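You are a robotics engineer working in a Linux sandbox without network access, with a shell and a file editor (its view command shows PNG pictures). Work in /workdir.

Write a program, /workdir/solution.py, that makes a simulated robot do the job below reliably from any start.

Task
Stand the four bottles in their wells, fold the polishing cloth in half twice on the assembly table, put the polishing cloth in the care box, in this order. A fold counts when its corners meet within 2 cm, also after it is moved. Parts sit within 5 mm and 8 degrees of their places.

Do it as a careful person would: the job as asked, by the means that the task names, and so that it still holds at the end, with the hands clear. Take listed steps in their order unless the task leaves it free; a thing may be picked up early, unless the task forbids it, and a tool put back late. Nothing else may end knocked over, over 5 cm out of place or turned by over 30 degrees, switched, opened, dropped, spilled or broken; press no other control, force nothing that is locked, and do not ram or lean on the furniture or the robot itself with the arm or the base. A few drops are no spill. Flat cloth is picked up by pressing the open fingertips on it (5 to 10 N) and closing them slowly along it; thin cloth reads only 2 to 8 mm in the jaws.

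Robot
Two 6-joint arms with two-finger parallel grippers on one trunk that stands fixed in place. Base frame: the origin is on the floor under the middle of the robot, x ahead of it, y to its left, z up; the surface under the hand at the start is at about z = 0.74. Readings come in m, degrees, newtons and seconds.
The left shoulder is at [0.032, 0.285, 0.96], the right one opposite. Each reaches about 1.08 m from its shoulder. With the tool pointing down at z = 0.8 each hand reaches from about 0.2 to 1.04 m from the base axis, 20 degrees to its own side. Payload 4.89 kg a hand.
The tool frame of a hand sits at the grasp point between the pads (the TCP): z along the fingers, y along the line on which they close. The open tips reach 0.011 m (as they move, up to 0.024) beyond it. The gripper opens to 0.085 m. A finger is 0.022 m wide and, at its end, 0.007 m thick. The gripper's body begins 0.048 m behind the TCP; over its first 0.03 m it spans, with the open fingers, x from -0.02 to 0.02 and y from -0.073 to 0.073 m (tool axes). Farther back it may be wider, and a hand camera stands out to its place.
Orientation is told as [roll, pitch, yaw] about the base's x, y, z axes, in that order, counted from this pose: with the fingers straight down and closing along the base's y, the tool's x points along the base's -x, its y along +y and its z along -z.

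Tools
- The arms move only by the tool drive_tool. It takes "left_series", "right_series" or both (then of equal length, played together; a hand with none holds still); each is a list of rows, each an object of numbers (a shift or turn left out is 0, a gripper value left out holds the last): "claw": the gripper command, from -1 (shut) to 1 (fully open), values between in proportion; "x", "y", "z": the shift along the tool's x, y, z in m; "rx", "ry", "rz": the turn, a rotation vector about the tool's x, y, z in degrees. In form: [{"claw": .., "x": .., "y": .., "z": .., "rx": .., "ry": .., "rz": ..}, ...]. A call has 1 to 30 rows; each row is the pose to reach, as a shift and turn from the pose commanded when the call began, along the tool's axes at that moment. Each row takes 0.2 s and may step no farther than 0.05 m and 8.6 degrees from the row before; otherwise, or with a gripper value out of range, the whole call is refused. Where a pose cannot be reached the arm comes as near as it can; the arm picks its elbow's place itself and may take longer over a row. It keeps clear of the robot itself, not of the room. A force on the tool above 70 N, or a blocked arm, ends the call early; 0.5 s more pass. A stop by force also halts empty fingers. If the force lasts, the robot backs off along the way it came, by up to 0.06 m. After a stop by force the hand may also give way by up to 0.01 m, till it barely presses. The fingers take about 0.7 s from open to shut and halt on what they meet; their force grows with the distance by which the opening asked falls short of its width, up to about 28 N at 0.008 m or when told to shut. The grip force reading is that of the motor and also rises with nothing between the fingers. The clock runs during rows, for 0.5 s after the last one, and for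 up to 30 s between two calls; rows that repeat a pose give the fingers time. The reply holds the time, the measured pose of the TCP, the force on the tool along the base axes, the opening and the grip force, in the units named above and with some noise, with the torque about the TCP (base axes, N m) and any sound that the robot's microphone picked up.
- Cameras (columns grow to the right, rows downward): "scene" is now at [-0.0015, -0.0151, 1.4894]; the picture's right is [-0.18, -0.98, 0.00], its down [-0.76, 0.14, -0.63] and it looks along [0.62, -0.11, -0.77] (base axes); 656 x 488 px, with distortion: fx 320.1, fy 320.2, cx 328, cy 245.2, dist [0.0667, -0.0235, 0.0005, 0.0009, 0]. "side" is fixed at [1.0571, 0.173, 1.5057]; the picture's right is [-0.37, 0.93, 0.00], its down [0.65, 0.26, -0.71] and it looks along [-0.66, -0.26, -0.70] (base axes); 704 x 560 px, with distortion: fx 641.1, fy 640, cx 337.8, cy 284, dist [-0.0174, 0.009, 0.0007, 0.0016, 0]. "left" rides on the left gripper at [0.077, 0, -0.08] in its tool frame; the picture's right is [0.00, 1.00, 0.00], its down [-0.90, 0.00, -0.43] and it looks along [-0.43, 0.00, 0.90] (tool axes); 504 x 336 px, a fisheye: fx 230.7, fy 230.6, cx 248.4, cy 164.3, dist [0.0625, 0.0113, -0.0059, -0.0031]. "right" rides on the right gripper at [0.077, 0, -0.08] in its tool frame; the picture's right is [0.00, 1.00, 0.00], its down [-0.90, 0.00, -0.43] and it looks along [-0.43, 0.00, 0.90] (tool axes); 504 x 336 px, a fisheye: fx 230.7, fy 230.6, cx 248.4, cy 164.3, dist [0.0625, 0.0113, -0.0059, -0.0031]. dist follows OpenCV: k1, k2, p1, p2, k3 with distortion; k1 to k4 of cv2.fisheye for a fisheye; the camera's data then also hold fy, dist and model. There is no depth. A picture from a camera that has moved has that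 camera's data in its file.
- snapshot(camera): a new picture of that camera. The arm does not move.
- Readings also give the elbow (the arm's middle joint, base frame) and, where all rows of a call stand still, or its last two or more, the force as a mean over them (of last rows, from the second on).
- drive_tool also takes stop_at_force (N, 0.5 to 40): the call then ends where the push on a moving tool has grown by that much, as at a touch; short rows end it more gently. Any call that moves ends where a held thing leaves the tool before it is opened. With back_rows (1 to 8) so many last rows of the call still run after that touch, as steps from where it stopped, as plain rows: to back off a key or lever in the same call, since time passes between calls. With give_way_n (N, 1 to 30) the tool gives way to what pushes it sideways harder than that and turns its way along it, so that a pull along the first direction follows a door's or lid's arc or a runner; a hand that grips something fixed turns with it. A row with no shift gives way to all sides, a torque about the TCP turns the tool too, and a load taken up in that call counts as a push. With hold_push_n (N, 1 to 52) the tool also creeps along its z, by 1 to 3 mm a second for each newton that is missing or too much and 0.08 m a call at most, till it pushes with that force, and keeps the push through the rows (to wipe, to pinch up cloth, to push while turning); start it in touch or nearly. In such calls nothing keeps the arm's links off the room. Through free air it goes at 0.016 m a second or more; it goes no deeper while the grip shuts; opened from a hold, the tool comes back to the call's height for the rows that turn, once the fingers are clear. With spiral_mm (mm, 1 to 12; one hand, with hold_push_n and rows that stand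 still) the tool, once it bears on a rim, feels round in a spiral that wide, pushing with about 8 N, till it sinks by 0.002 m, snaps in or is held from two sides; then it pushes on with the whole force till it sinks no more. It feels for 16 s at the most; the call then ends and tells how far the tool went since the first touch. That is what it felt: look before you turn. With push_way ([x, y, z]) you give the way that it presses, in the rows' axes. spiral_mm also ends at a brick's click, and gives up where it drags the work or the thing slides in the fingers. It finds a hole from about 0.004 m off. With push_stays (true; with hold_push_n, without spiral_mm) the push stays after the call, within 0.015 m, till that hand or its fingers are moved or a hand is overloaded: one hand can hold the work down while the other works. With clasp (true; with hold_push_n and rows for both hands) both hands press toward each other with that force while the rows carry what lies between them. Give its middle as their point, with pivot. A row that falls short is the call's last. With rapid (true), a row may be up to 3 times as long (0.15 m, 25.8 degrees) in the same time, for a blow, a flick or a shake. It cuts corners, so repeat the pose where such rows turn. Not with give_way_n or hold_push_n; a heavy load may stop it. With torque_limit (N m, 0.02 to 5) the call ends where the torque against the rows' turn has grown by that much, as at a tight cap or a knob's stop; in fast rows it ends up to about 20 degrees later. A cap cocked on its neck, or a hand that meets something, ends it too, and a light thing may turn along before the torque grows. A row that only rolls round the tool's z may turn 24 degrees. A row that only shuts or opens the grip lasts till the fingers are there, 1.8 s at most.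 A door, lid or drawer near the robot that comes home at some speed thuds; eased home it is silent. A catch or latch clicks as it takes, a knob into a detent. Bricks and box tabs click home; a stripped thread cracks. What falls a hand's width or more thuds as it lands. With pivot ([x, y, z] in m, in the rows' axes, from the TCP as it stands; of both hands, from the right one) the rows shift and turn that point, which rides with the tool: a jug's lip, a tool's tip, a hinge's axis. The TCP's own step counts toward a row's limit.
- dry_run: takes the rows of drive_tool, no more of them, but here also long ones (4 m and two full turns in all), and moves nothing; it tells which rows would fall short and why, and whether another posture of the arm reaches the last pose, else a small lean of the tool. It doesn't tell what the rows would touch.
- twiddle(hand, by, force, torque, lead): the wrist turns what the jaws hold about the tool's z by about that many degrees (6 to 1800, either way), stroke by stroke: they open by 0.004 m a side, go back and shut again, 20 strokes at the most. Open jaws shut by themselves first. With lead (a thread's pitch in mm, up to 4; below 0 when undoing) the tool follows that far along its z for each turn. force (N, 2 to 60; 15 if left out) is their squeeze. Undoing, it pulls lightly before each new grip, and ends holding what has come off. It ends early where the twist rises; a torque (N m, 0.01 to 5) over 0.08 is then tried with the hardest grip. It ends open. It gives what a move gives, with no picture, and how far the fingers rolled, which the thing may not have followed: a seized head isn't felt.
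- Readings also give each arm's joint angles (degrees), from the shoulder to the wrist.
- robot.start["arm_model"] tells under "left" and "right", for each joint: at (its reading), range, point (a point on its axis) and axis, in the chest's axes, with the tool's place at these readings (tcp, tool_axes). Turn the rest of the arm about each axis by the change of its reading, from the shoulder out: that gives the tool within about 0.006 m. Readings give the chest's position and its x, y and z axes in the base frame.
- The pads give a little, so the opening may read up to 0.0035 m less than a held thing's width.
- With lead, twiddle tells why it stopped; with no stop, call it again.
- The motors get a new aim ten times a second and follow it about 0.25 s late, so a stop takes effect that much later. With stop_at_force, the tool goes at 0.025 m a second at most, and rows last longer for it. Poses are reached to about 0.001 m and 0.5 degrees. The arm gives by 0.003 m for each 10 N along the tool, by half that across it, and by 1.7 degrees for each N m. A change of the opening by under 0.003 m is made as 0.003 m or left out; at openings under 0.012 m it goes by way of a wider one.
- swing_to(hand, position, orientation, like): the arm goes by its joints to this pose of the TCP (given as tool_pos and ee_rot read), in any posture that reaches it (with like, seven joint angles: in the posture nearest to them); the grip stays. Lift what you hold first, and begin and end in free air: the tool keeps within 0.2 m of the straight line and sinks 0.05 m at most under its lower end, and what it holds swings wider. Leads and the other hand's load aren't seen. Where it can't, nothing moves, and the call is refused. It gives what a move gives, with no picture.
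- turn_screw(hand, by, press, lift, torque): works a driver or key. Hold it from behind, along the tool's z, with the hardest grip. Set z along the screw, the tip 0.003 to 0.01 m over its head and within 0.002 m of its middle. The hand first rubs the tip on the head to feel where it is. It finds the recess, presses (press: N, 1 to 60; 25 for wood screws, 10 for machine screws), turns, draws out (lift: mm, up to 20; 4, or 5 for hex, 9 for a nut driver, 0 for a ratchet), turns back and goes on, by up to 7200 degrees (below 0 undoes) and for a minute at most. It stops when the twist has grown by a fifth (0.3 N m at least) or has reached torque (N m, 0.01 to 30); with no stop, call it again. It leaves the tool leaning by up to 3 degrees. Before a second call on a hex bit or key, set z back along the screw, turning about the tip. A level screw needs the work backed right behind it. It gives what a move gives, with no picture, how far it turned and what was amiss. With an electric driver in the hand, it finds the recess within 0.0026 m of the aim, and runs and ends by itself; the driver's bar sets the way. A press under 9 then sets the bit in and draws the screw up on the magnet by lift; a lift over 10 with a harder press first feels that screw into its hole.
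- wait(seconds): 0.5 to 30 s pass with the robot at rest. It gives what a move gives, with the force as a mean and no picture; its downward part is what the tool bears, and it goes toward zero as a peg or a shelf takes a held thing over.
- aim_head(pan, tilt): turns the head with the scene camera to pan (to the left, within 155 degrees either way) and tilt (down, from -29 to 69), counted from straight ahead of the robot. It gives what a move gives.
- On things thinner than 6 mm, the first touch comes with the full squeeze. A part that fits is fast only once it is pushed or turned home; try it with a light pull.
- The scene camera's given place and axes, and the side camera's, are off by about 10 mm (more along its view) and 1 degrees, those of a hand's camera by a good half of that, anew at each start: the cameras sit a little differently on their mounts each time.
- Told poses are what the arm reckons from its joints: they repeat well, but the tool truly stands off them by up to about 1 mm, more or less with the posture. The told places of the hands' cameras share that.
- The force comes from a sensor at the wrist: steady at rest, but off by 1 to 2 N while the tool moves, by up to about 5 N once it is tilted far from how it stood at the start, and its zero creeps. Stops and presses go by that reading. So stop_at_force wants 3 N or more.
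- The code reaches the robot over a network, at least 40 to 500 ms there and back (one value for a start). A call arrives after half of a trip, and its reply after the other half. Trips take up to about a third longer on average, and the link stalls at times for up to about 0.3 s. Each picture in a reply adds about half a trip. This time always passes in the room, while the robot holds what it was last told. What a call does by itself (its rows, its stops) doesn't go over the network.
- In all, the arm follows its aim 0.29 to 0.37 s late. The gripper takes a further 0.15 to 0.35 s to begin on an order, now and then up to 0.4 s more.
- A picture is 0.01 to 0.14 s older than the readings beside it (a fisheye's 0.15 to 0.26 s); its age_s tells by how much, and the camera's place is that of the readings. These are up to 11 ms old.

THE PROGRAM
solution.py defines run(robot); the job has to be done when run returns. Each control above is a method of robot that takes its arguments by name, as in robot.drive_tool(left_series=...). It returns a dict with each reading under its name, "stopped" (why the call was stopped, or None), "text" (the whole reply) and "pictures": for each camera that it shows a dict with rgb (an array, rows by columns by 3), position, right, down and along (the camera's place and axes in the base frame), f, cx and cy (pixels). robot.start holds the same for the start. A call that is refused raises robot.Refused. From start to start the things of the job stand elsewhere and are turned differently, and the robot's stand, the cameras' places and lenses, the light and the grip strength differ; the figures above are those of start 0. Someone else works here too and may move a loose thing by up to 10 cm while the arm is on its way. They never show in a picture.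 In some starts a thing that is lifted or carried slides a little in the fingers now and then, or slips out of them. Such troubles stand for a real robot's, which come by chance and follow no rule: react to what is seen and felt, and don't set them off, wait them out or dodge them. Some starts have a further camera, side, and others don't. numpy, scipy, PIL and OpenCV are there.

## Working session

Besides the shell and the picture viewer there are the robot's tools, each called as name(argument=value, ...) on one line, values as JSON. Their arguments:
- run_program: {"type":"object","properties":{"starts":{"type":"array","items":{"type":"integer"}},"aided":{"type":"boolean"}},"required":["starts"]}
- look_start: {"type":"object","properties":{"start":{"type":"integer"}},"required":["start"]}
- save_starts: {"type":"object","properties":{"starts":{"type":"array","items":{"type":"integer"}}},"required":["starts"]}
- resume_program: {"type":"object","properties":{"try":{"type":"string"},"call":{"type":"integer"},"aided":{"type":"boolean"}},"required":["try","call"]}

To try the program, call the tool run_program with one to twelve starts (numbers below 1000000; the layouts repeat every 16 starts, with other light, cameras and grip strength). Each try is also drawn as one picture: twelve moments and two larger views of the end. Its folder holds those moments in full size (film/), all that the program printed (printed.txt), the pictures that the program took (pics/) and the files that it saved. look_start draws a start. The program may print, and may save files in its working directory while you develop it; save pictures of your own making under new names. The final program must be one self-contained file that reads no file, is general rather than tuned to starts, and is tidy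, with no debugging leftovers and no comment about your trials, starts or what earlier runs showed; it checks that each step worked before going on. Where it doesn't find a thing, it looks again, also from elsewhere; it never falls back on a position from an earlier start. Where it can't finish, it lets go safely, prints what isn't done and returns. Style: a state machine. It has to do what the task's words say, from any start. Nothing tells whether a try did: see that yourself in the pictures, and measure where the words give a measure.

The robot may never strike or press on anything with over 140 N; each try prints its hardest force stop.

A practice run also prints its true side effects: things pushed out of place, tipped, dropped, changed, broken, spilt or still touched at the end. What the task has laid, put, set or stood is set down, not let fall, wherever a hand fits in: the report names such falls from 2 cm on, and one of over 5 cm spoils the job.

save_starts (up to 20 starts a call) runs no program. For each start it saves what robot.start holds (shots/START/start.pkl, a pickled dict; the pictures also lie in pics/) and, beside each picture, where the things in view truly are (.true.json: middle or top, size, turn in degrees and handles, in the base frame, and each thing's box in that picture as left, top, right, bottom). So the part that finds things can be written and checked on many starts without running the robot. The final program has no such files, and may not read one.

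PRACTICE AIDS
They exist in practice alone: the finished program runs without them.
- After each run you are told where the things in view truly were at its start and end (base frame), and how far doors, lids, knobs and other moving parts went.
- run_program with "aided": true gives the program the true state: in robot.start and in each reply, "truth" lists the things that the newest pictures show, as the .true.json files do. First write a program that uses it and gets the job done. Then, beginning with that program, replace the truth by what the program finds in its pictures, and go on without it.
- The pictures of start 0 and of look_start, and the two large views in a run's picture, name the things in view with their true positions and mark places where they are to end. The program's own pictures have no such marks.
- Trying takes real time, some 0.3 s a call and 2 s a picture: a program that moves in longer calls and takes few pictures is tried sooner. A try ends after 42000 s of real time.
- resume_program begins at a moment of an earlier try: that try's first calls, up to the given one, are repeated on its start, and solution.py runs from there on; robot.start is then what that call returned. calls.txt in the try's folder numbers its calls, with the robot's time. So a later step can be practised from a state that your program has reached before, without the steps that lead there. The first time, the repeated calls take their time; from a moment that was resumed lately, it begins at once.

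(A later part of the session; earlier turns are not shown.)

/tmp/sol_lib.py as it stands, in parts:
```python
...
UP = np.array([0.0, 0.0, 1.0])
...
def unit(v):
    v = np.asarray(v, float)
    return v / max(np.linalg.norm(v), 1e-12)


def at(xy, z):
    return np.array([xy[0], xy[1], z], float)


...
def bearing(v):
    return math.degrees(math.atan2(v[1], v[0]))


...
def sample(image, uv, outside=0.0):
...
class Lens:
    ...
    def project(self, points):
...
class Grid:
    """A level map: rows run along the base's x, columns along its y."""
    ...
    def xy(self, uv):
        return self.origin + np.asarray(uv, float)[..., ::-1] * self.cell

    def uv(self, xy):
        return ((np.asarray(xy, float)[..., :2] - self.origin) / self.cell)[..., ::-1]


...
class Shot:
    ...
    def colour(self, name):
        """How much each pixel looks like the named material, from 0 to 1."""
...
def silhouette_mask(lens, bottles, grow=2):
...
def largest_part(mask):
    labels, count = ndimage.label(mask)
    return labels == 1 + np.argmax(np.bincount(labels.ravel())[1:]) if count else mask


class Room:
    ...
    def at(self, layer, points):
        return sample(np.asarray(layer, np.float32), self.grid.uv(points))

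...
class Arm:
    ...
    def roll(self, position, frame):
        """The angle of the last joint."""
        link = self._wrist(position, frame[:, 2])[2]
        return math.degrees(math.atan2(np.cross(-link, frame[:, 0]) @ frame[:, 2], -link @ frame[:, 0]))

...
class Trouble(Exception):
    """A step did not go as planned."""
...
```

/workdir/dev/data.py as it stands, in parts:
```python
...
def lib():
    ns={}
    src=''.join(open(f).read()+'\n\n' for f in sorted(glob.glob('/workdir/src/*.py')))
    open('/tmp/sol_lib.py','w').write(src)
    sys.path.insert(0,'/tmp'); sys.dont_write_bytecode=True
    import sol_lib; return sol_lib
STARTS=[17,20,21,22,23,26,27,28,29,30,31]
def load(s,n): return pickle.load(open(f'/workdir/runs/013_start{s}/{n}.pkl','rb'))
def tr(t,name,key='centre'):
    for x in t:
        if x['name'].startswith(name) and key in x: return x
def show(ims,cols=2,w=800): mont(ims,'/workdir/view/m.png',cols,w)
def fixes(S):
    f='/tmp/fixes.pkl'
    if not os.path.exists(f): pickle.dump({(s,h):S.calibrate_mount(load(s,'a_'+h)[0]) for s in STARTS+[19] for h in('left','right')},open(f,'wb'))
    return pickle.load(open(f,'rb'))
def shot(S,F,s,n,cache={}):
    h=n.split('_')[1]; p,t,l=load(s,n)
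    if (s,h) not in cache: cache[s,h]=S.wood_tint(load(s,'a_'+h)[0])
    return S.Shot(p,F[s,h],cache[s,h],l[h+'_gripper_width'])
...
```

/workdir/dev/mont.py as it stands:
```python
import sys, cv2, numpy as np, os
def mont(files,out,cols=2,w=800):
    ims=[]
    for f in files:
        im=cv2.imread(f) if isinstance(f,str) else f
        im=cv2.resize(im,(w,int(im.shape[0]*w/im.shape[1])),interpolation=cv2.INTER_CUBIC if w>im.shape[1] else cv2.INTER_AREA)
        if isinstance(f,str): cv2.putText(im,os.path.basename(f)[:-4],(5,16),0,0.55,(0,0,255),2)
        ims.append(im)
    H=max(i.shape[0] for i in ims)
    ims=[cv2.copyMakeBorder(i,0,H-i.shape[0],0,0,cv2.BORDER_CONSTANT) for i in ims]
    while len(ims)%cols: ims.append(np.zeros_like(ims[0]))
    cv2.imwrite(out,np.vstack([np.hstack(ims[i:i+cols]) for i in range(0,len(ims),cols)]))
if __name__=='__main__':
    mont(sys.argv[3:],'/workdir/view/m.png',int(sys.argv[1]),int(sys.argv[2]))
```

View /workdir/view/m.png

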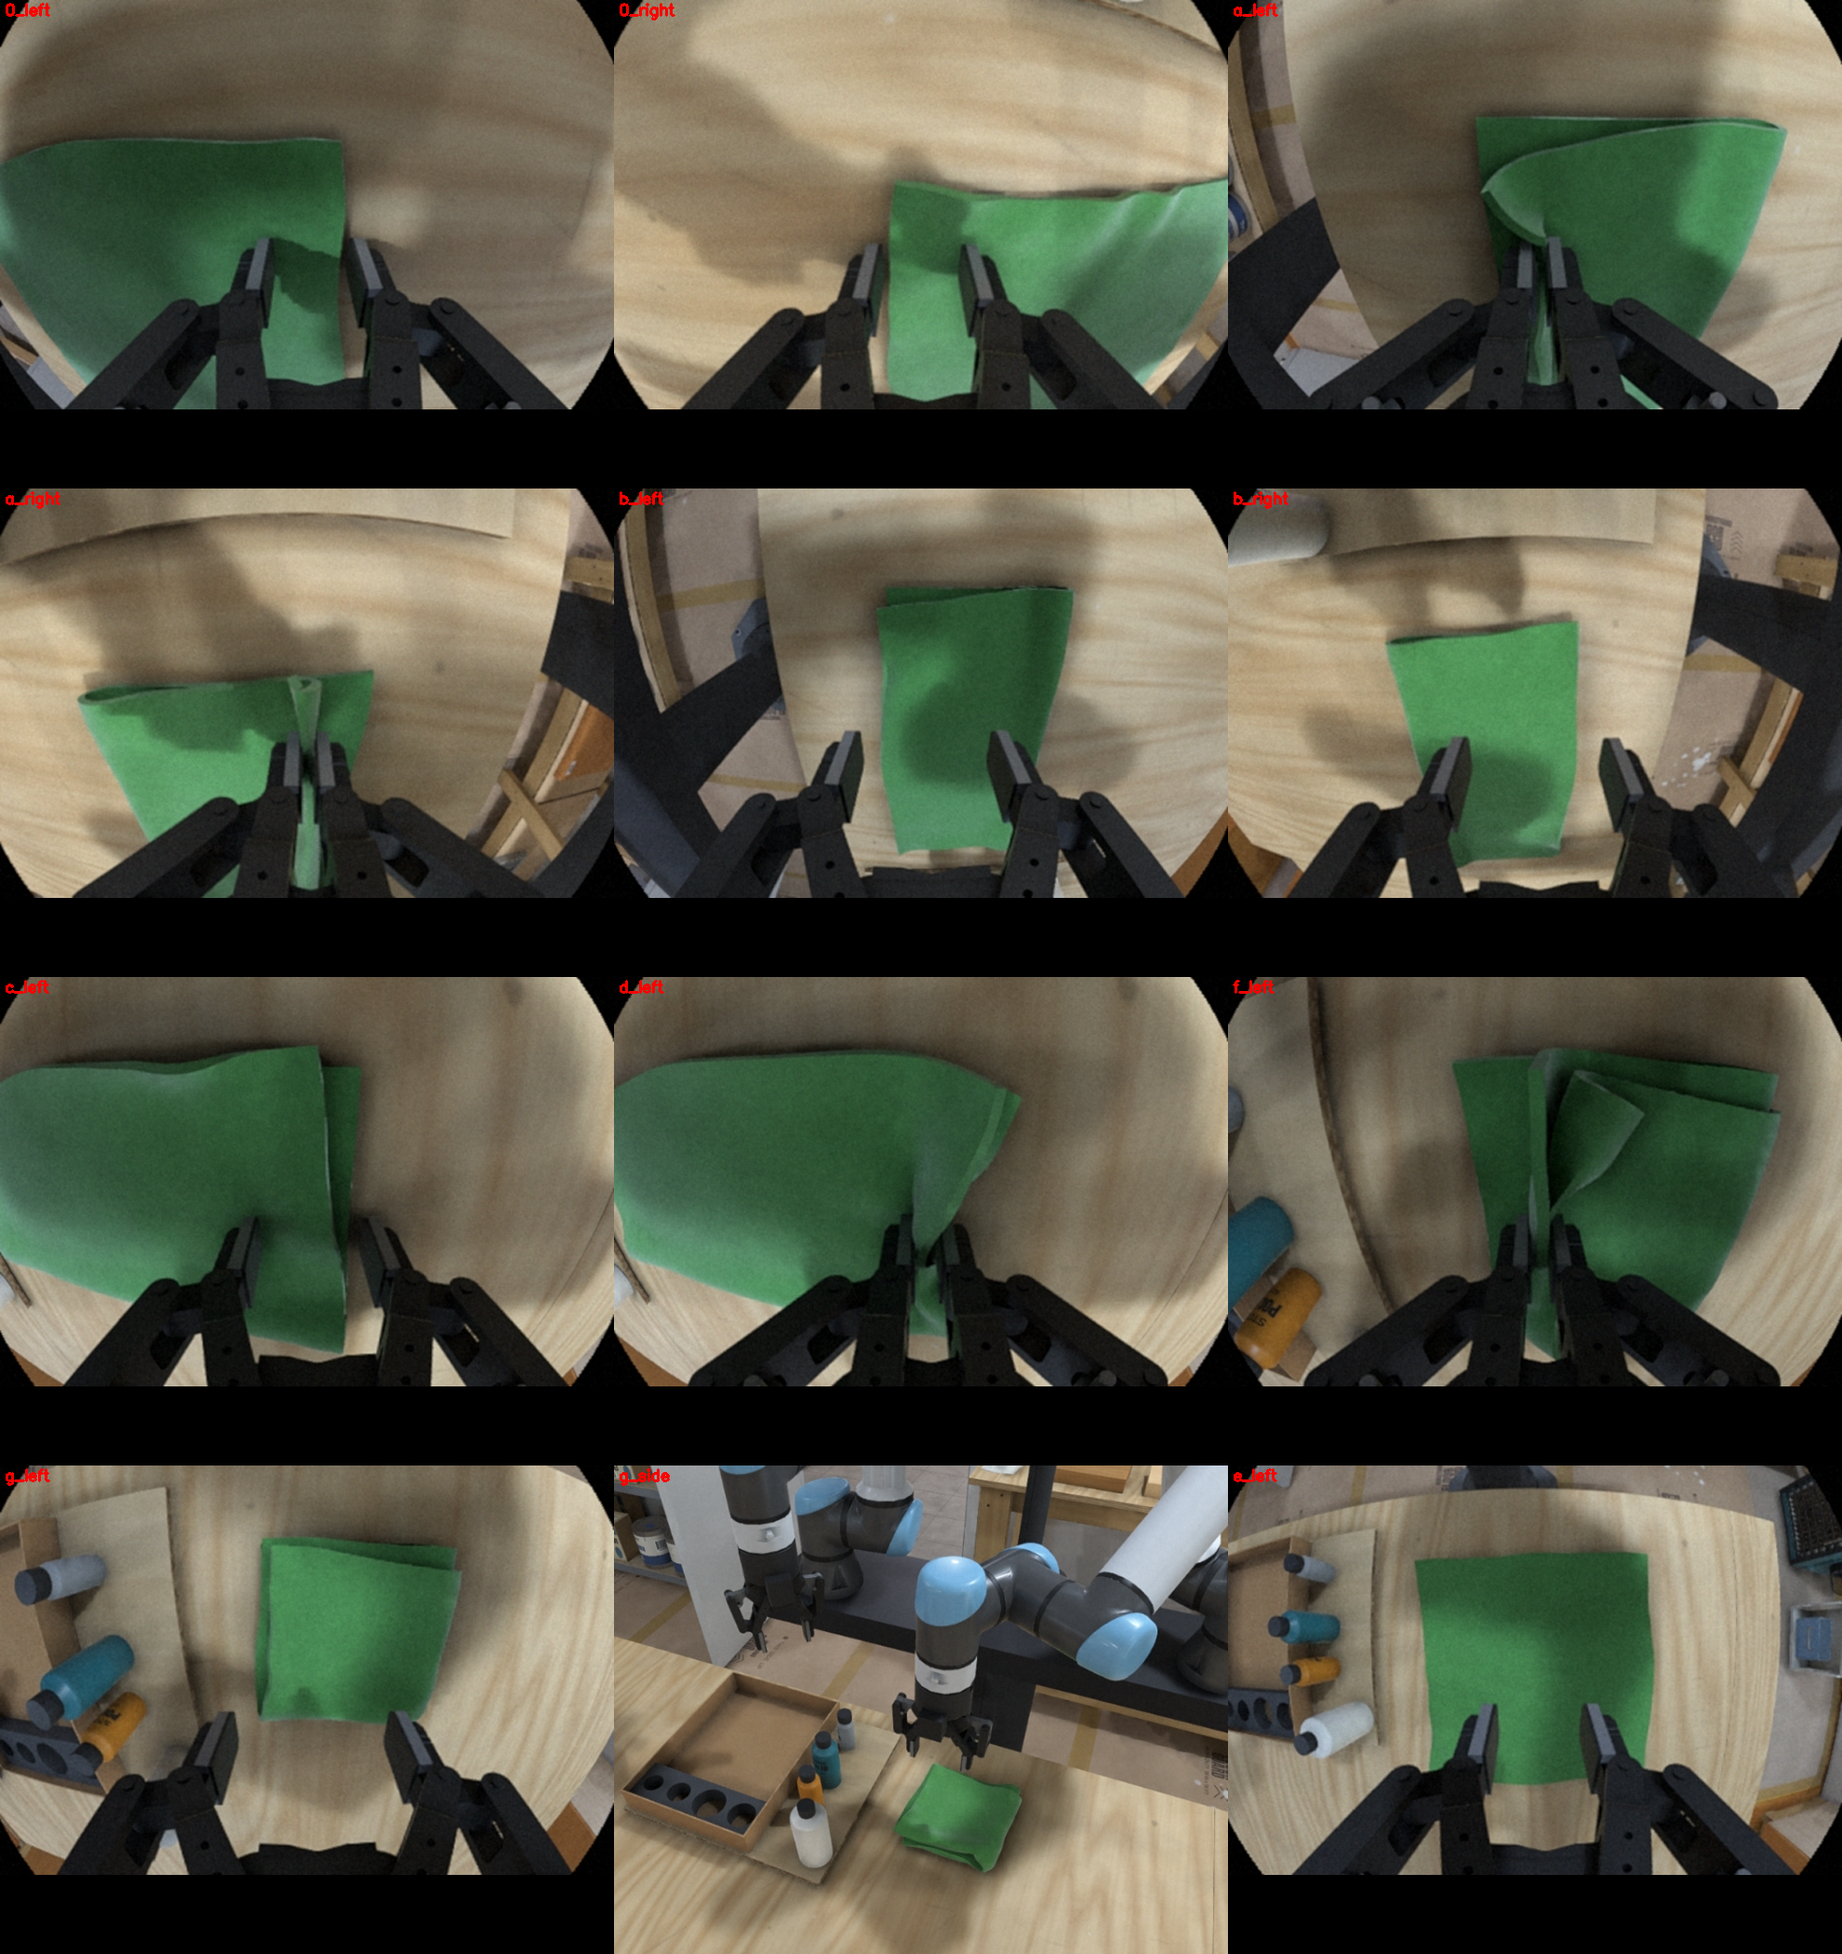

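```bash
cd /workdir; cat > dev/t_cloth0.py <<'E'
import sys; sys.path.insert(0,'/workdir/dev')
from data import *
S=lib(); F=fixes(S)
ims=[]
for s in (17,21,23,28):
    for n in('b_left','c_left'):
        sh=shot(S,F,s,n); ims.append(sh.rgb.astype(np.uint8)[...,::-1].copy())
    t=tr(load(s,'b_left')[1],'polishing cloth'); print(s,t)
    g=sh.colour('green'); ims.append(np.dstack([(g*255).astype(np.uint8)]*3))
show(ims,3,620)
E
python3 dev/t_cloth0.py
```

```text
17 {'name': 'polishing cloth', 'centre': [0.565, -0.058, 0.765], 'corners': [[0.645, 0.0, 0.743], [0.466, 0.012, 0.744], [0.466, -0.107, 0.743], [0.667, -0.101, 0.751]], 'top_z': 0.823, 'own_corners': [[0.62, 0.021, 0.744], [0.581, -0.077, 0.742], [0.466, 0.012, 0.744], [0.667, -0.101, 0.751]], 'lies_open': 0.21}
21 {'name': 'polishing cloth', 'centre': [0.466, -0.031, 0.765], 'corners': [[0.394, 0.066, 0.744], [0.357, -0.048, 0.743], [0.55, -0.104, 0.751], [0.56, -0.001, 0.743]], 'top_z': 0.823, 'own_corners': [[0.543, 0.027, 0.744], [0.476, -0.054, 0.742], [0.394, 0.066, 0.744], [0.55, -0.104, 0.751]], 'lies_open': 0.2}
23 {'name': 'polishing cloth', 'centre': [0.572, -0.025, 0.764], 'corners': [[0.645, 0.042, 0.743], [0.462, 0.035, 0.743], [0.478, -0.085, 0.743], [0.678, -0.058, 0.752]], 'top_z': 0.822, 'own_corners': [[0.618, 0.059, 0.744], [0.591, -0.042, 0.742], [0.462, 0.035, 0.743], [0.678, -0.058, 0.752]], 'lies_open': 0.22}
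28 {'name': 'polishing cloth', 'centre': [0.534, -0.053, 0.764], 'corners': [[0.593, 0.025, 0.743], [0.414, -0.011, 0.743], [0.451, -0.129, 0.743], [0.644, -0.068, 0.751]], 'top_z': 0.821, 'own_corners': [[0.563, 0.038, 0.745], [0.555, -0.068, 0.742], [0.414, -0.011, 0.743], [0.644, -0.068, 0.751]], 'lies_open': 0.22}
```

View /workdir/view/m.png

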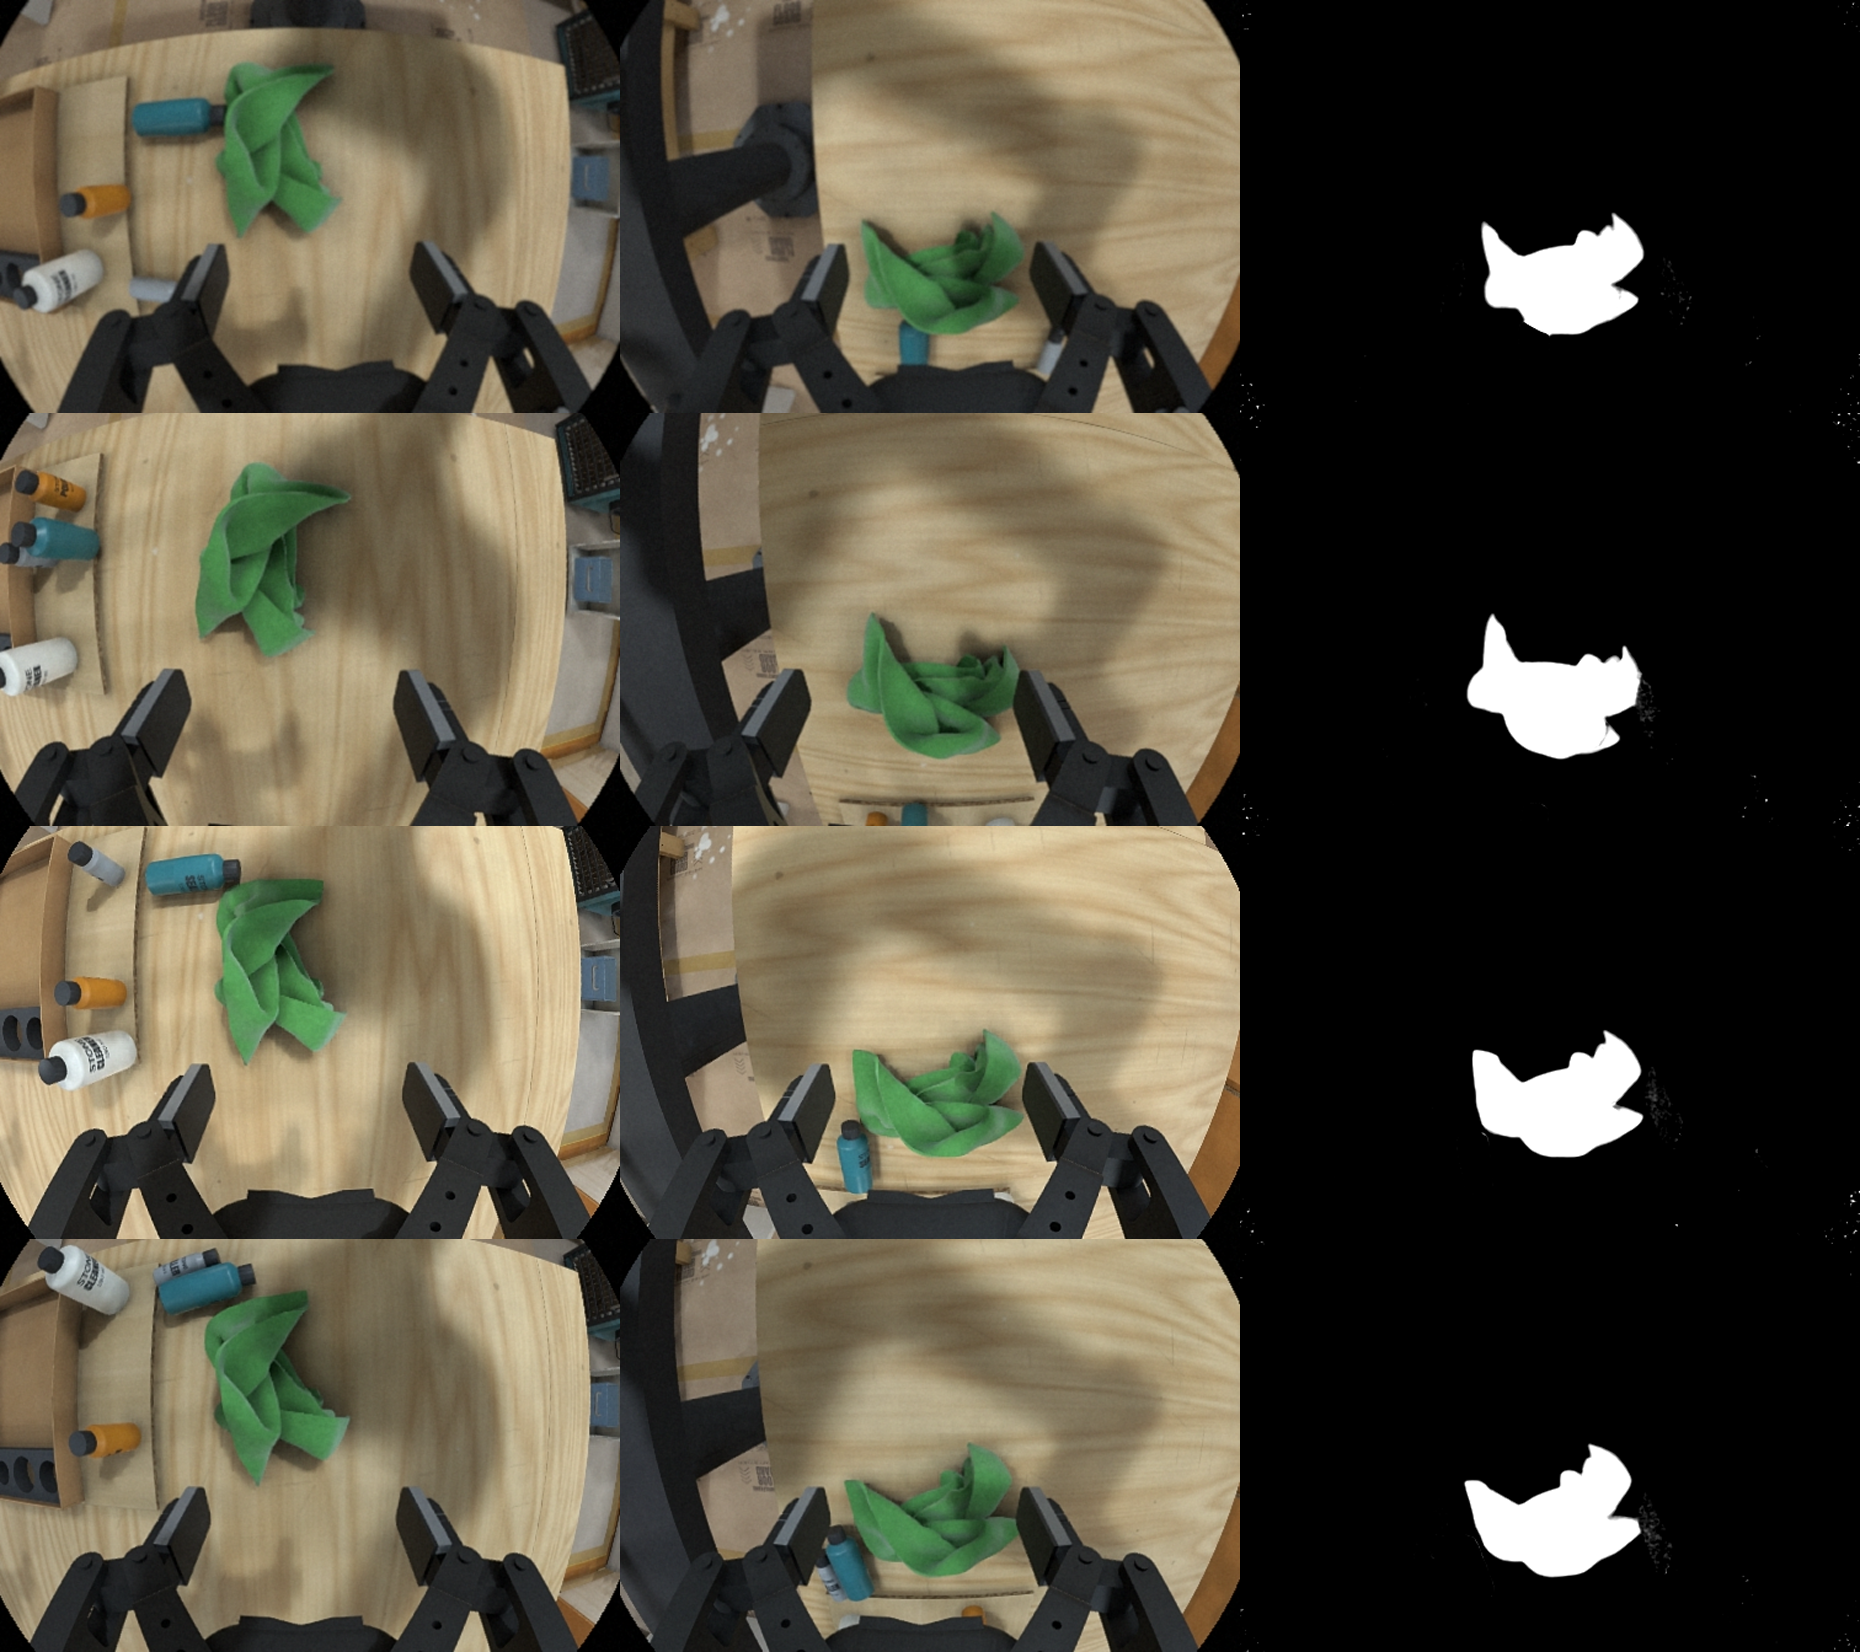

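```bash
cd /workdir; cat > dev/t_cloth1.py <<'E'
import sys,json; sys.path.insert(0,'/workdir/dev')
from data import *
S=lib()
for s in range(16):
    T=json.load(open(glob.glob(f'shots/{s}/pics/*scene.true.json')[0])); T=T if isinstance(T,list) else T.get('things',T)
    t=tr(T,'polishing cloth'); c=np.array(t['own_corners']); b=np.array(tr(T,'care box')['centre'])
    print(s,'box',b[:2],'front %.2f'%(b[0]+0.19-0.39),'heap',t['centre'][:2],'NL',c[2,:2],'FR',c[3,:2],'FL',c[0,:2],'reach L %.3f R %.3f'%(np.linalg.norm(c[2,:2]-[0.06,0.42]),np.linalg.norm(c[3,:2]-[0.06,-0.42])),'dir %.0f'%S.bearing(c[3]-c[2]))
E
python3 dev/t_cloth1.py; cat runs/004_start0/printed.txt runs/005_start0/printed.txt; cat dev/exp3.py
```

```text
0 box [ 0.57  -0.335] front 0.37 heap [0.538, 0.115] NL [0.456 0.205] FR [0.628 0.05 ] FL [0.608 0.18 ] reach L 0.451 R 0.737 dir -42
1 box [ 0.62  -0.485] front 0.42 heap [0.565, -0.058] NL [0.466 0.012] FR [ 0.667 -0.101] FL [0.62  0.021] reach L 0.576 R 0.686 dir -29
2 box [ 0.67  -0.285] front 0.47 heap [0.725, 0.173] NL [0.662 0.277] FR [0.8   0.091] FL [0.806 0.222] reach L 0.619 R 0.899 dir -53
3 box [ 0.67  -0.385] front 0.47 heap [0.75, 0.028] NL [0.655 0.104] FR [ 0.849 -0.022] FL [0.809 0.103] reach L 0.674 R 0.884 dir -33
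4 box [ 0.57  -0.285] front 0.37 heap [0.617, 0.173] NL [0.529 0.255] FR [0.712 0.115] FL [0.682 0.243] reach L 0.497 R 0.843 dir -37
5 box [ 0.47  -0.485] front 0.27 heap [0.466, -0.031] NL [0.394 0.066] FR [ 0.55  -0.104] FL [0.543 0.027] reach L 0.487 R 0.583 dir -47
6 box [ 0.57  -0.435] front 0.37 heap [0.564, -0.041] NL [0.455 0.013] FR [ 0.671 -0.068] FL [0.606 0.045] reach L 0.567 R 0.705 dir -21
7 box [ 0.52  -0.435] front 0.32 heap [0.572, -0.025] NL [0.462 0.035] FR [ 0.678 -0.058] FL [0.618 0.059] reach L 0.557 R 0.716 dir -23
8 box [ 0.57  -0.435] front 0.37 heap [0.567, -0.041] NL [0.465 0.023] FR [ 0.671 -0.08 ] FL [0.618 0.04 ] reach L 0.567 R 0.699 dir -27
9 box [ 0.52  -0.385] front 0.32 heap [0.514, 0.013] NL [0.398 0.048] FR [0.625 0.004] FL [0.541 0.105] reach L 0.503 R 0.706 dir -11
10 box [ 0.57  -0.435] front 0.37 heap [0.625, -0.009] NL [0.55  0.086] FR [ 0.711 -0.079] FL [0.7   0.051] reach L 0.593 R 0.735 dir -46
11 box [ 0.52  -0.285] front 0.32 heap [0.539, 0.174] NL [0.468 0.272] FR [0.622 0.099] FL [0.616 0.23 ] reach L 0.434 R 0.765 dir -48
12 box [ 0.52  -0.435] front 0.32 heap [0.534, -0.053] NL [ 0.414 -0.011] FR [ 0.644 -0.068] FL [0.563 0.038] reach L 0.558 R 0.682 dir -14
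13 box [ 0.47  -0.485] front 0.27 heap [0.465, -0.036] NL [0.391 0.06 ] FR [ 0.55  -0.108] FL [0.541 0.023] reach L 0.489 R 0.581 dir -47
14 box [ 0.52  -0.285] front 0.32 heap [0.577, 0.168] NL [0.478 0.238] FR [0.679 0.125] FL [0.631 0.247] reach L 0.456 R 0.825 dir -29
15 box [ 0.57  -0.385] front 0.37 heap [0.622, 0.039] NL [0.563 0.144] FR [ 0.696 -0.045] FL [0.706 0.086] reach L 0.574 R 0.738 dir -55
 CLOTH [0.538, 0.115, 0.765] [[0.608, 0.18, 0.744], [0.549, 0.093, 0.742], [0.456, 0.205, 0.744], [0.628, 0.05, 0.751]] open 0.2 top 0.823
above real 14 t 5.4  | [0.4578, 0.1869, 0.7896] f[0.8, -0.4, -0.4] w0.0503 | [0.6126, 0.0587, 0.79] f[0.2, -0.2, -0.5] w0.0503
down real 13 t 7.2  | [0.4583, 0.1875, 0.7618] f[-0.2, 0.6, -0.1] w0.0503 | [0.6119, 0.059, 0.7616] f[0.2, -0.1, -0.3] w0.0503
shut real 19 t 9.1  | [0.4577, 0.1873, 0.7639] f[0.3, 0.1, 0.2] w0.0040 | [0.6118, 0.0592, 0.7639] f[-0.8, -0.7, 2.5] w0.0029
 CLOTH [0.537, 0.116, 0.766] [[0.608, 0.18, 0.743], [0.549, 0.093, 0.742], [0.456, 0.206, 0.746], [0.628, 0.05, 0.752]] open 0.18 top 0.823
lift real 48 t 12.7  | [0.7213, 0.3357, 1.0992] f[0.8, -0.7, -1.1] w0.0036 | [0.7159, 0.1029, 1.0924] f[-0.1, 0.2, -0.3] w0.0029
 CLOTH [0.716, 0.223, 0.967] [[0.698, 0.08, 0.806], [0.658, 0.366, 0.834], [0.721, 0.354, 1.081], [0.716, 0.085, 1.08]] open 0.14 top 1.116
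stretch real 29 t 15.2 stopped in row 1 (left hand): the force on the tool changed by as much | [0.7204, 0.3575, 1.0991] f[0.4, -1.0, -0.5] w0.0036 | [0.7149, 0.1033, 1.0917] f[0.4, 0.9, -0.8] w0.0029
 CLOTH [0.712, 0.239, 0.966] [[0.705, 0.092, 0.801], [0.658, 0.39, 0.834], [0.72, 0.376, 1.082], [0.716, 0.086, 1.08]] open 0.14 top 1.118
lay real 35 t 17.9  | [0.7466, 0.3518, 1.0535] f[0.0, 0.1, -0.3] w0.0036 | [0.7385, 0.1032, 1.0561] f[0.0, 0.2, -0.5] w0.0029
 CLOTH [0.742, 0.23, 0.925] [[0.758, 0.087, 0.769], [0.698, 0.375, 0.785], [0.746, 0.37, 1.036], [0.739, 0.085, 1.044]] open 0.14 top 1.074
open real 31 t 20.9  | [0.7466, 0.3518, 1.0535] f[0.2, 0.4, 0.0] w0.0500 | [0.7384, 0.1037, 1.0564] f[-0.5, 0.1, -0.4] w0.0503
away real 3 t 22.1  | [0.7462, 0.3516, 1.0831] f[-0.1, -0.2, -0.2] w0.0500 | [0.7377, 0.1021, 1.0614] f[-0.1, 0.1, -0.3] w0.0503
 CLOTH [0.73, 0.201, 0.759] [[0.73, 0.097, 0.743], [0.694, 0.297, 0.743], [0.721, 0.379, 0.754], [0.695, 0.145, 0.792]] open 0.27 top 0.802
lift real 80 t 12.2  | [0.4713, 0.2399, 1.0899] f[0.2, -0.1, -0.8] w0.0036 | [0.4694, 0.0045, 1.0885] f[0.3, 0.5, -0.6] w0.0029
 CLOTH [0.474, 0.121, 0.961] [[0.492, -0.033, 0.808], [0.432, 0.264, 0.821], [0.471, 0.259, 1.072], [0.47, -0.013, 1.077]] open 0.13 top 1.111
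lay real 50 t 15.8  | [0.7302, 0.2604, 0.7729] f[0.7, -2.5, 0.0] w0.0036 | [0.7285, 0.0055, 0.772] f[-0.5, 2.3, -0.1] w0.0029
 CLOTH [0.614, 0.135, 0.749] [[0.464, -0.036, 0.743], [0.454, 0.287, 0.743], [0.73, 0.279, 0.756], [0.729, -0.012, 0.76]] open 0.82 top 0.798
away real 32 t 21.0  | [0.621, 0.132, 1.0012] f[-0.5, 0.1, -0.4] w0.0395 | [0.6011, -0.2512, 1.0] f[-0.3, -0.1, 0.1] w0.0401
 CLOTH [0.618, 0.135, 0.743] [[0.464, -0.036, 0.743], [0.453, 0.286, 0.743], [0.768, 0.293, 0.743], [0.771, -0.024, 0.743]] open 0.99 top 0.749
def run(robot):
    b=Bot(robot)
    c=cc(b)
    dR=np.array([0.87,-0.5,0]); dL=np.array([-0.1,1.0,0]); dL/=np.linalg.norm(dL)
    pR=c[3]-0.018*dR; pL=c[2]-0.018*dL
    RR=rpy(0,0,150); RL=rpy(0,0,-85)
    b.move(left=[([*pL[:2],0.95],RL,claw(0.05)),([*pL[:2],0.79],RL)],right=[([*pR[:2],0.95],RR,claw(0.05)),([*pR[:2],0.79],RR)]); lap(b,'above')
    b.snap('left','a_left'); b.snap('right','a_right')
    b.move(left=([*pL[:2],0.7615],RL),right=([*pR[:2],0.7615],RR),step=0.015); lap(b,'down')
    grip(b,['left','right'],0,n=2,dz=-0.002); lap(b,'shut'); cc(b)
    b.move(left=[([*pL[:2],0.86],RL),([0.72,0.335,1.10],rpy(0,0,-90))],right=[([*pR[:2],0.86],RR),([0.72,0.105,1.10],rpy(0,0,90))]); lap(b,'lift'); cc(b)
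    b.snap('scene','b_scene');b.snap('side','b_side')
    b.move(left=([0.72,0.375,1.10],),stop_at_force=3); lap(b,'stretch'); cc(b)
    b.snap('scene','c_scene');b.snap('side','c_side')
    yl=b.pose('left')[0][1]-0.008; yr=0.105
    b.move(left=[([0.76,yl,1.03],),([0.60,yl,0.88],),([0.47,yl,0.785],),([0.44,yl,0.772],)],right=[([0.76,yr,1.03],),([0.60,yr,0.88],),([0.47,yr,0.785],),([0.44,yr,0.772],)]); lap(b,'lay'); cc(b)
    b.snap('scene','d_scene');b.snap('side','d_side')
    grip(b,['left','right'],0.05,n=1); lap(b,'open')
    b.move(left=[up(b,'left',0.06),([0.6,0.22,0.97],rpy(0,20,0))],right=[up(b,'right',0.06),([0.5,-0.1,1.0],rpy(0,0,60))]); lap(b,'away'); cc(b)
    b.snap('left','e_left');b.snap('side','e_side')
```

```bash
cd /workdir; cat > src/55_cloth.py <<'E'
# ---------------------------------------------------------------- seeing the cloth

CLOTH = 0.32


class Tip:
    """A pointed place of the cloth's outline, the way it points, and how much it looks like a corner."""

    def __init__(self, point, out, sharpness):
        self.point, self.out, self.sharpness = point, out, sharpness


class Outline:
    """The cloth's outline on a level plane: a ring of points, anticlockwise, one for each millimetre."""

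    def __init__(self, shots, z, centre, half, bottles=()):
        grid = Grid(centre, half, 0.001 if half < 0.2 else 0.0015)
        points = grid.points(z)
        green = np.full(grid.shape, np.inf, np.float32)
        for shot in shots:
            known = shot.known * ~silhouette_mask(shot.lens, bottles)
            layers = sample(np.dstack([shot.colour("green"), known]), shot.lens.project(points))
            green = np.where(layers[..., 1] > 0.9, np.minimum(green, layers[..., 0]), green)
        seen = np.isfinite(green)
        mask = cv2.morphologyEx((seen & (green > 0.5)).astype(np.uint8), cv2.MORPH_OPEN, np.ones((2, 2), np.uint8))
        mask = ndimage.binary_fill_holes(largest_part(mask > 0))
        self.area = mask.sum() * grid.cell ** 2
        if self.area < 0.002:
            raise Trouble("the cloth is not seen")
        ring = grid.xy(max(cv2.findContours(mask.astype(np.uint8), cv2.RETR_EXTERNAL, cv2.CHAIN_APPROX_NONE)[0],
                           key=len)[:, 0])
        ring = ndimage.gaussian_filter1d(ring, 1.0, axis=0, mode="wrap")
        ring = ring if cv2.contourArea(ring.astype(np.float32), oriented=True) > 0 else ring[::-1]
        ring = np.vstack([ring, ring[:1]])
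        run = np.r_[0, np.cumsum(np.linalg.norm(np.diff(ring, axis=0), axis=1))]
        marks = np.arange(0, run[-1], 0.001)
        self.ring = np.column_stack([np.interp(marks, run, ring[:, 0]), np.interp(marks, run, ring[:, 1]), 0 * marks])
        clear = ndimage.binary_erosion(seen, iterations=3).astype(np.float32)
        self.seen = sample(clear, grid.uv(self.ring)) > 0.9
        self.middle = at(grid.xy(np.argwhere(mask).mean(0)[::-1]), 0.0)

    def _stretch(self, index, first, last):
        return np.arange(index + first, index + last + 1) % len(self.ring)

    def tips(self):
        """The pointed places, the most corner-like first."""
        ring, sharpness, out = self.ring, 0.0, 0.0
        for reach in (10, 30):
            a, b = ring - np.roll(ring, reach, 0), np.roll(ring, -reach, 0) - ring
            bend = np.degrees(np.arctan2(np.cross(a, b)[:, 2], (a * b).sum(1)))
            sharpness, out = sharpness + np.minimum(bend, 110) / 180, a - b
        seen = ndimage.minimum_filter1d(self.seen, 25, mode="wrap")
        peaks = np.flatnonzero((sharpness == ndimage.maximum_filter1d(sharpness, 41, mode="wrap")) & seen)
        return [Tip(ring[i], unit(out[i]), sharpness[i]) for i in peaks[np.argsort(-sharpness[peaks])]
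                if sharpness[i] > 0.5]

    def corner(self, near, out, reach):
        """The corner that points this way near a place, and by how much it is blunt; None if it isn't seen."""
        close = np.flatnonzero(np.linalg.norm(self.ring - near, axis=1) < reach + 0.01)
        if not len(close):
            return None, np.inf
        index = close[np.argmax(self.ring[close] @ out)]
        tip = self.ring[index]
        if np.linalg.norm(tip - near) > reach or not self.seen[self._stretch(index, -15, 15)].all():
            return None, np.inf
        lines = []
        for side in (self._stretch(index, -45, -8), self._stretch(index, 8, 45)):
            points = self.ring[side[self.seen[side]], :2]
            normal = np.linalg.svd(points - points.mean(0))[2][1]
            lines.append([*normal, normal @ points.mean(0)])
        lines = np.array(lines)
        if abs(np.linalg.det(lines[:, :2])) < 0.85:
            return tip, 0.02
        meet = at(np.linalg.solve(lines[:, :2], lines[:, 2]), 0.0)
        return meet, np.linalg.norm(meet - tip)

    def edge(self, near, out):
        """Where the edge that faces this way passes by a place; None if it isn't seen there."""
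        offset = self.ring - near
        close = (np.abs(offset @ np.cross(UP, out)) < 0.011) & (np.abs(offset @ out) < 0.025) & self.seen
        return near + out * np.percentile(offset[close] @ out, 70) if close.sum() > 8 else None

    def oblong(self, ahead):
        """The corners (near right, far right, far left, near left) if the outline is an oblong; else None."""
        rect = cv2.boxPoints(cv2.minAreaRect(self.ring[:, :2].astype(np.float32)))
        sides = [unit(at(side, 0.0)) for side in rect - np.roll(rect, 1, 0)]
        ahead = max(sides, key=lambda side: side @ ahead)
        left, corners = np.cross(UP, ahead), []
        for out in (-ahead - left, ahead - left, ahead + left, left - ahead):
            corner, blunt = self.corner(at(rect[np.argmax(rect @ out[:2])], 0.0), unit(out), 0.04)
            if blunt > 0.009:
                return None
            corners.append(corner)
        corners = np.array(corners)
        filled = self.area / cv2.contourArea(corners[:, :2].astype(np.float32))
        return corners if abs(filled - 1) < 0.08 else None


def sides_of(corners):
    """The lengths of the right, far, left and near side."""
    return np.linalg.norm(np.roll(corners, -1, 0) - corners, axis=1)
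E
cat > dev/t_cloth2.py <<'E'
import sys,json,time; sys.path.insert(0,'/workdir/dev')
from data import *
S=lib(); F=fixes(S)
def draw(o,t,k=900):
    im=np.full((400,400,3),255,np.uint8); c=o.middle
    f=lambda p:(int(200-(p[1]-c[1])*k),int(200-(p[0]-c[0])*k))
    for p,s in zip(o.ring,o.seen): cv2.circle(im,f(p),1,(0,120,0) if s else (255,0,0),-1)
    for p in t['own_corners']: cv2.circle(im,f(p),5,(0,0,255),1)
    for q in o.tips(): cv2.line(im,f(q.point),f(q.point+0.02*q.out),(0,0,0),1); cv2.putText(im,'%.2f'%q.sharpness,f(q.point+0.025*q.out),0,0.4,(0,0,0))
    return im
if __name__=='__main__':
  ims=[]
  for s in STARTS:
    t=tr(load(s,'b_left')[1],'polishing cloth')
    for ns in (['b_left'],['b_left','c_left']):
        t0=time.time(); o=S.Outline([shot(S,F,s,n) for n in ns],0.745,t['centre'],0.35); ims.append(draw(o,t,1200))
    print(s,time.time()-t0,o.area)
  show(ims[:20],5,380)
E
python3 dev/t_cloth2.py
```

```text
17 0.10924983024597168 0.01869525
20 0.10611128807067871 0.0194805
21 0.06731891632080078 0.01995075
22 0.061990976333618164 0.0187065
23 0.06173086166381836 0.02010825
26 0.06908130645751953 0.0194355
27 0.06760883331298828 0.0197955
28 0.06500673294067383 0.02016675
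29 0.06563782691955566 0.01925325
30 0.06733489036560059 0.01897875
31 0.0701596736907959 0.019779750000000002
```

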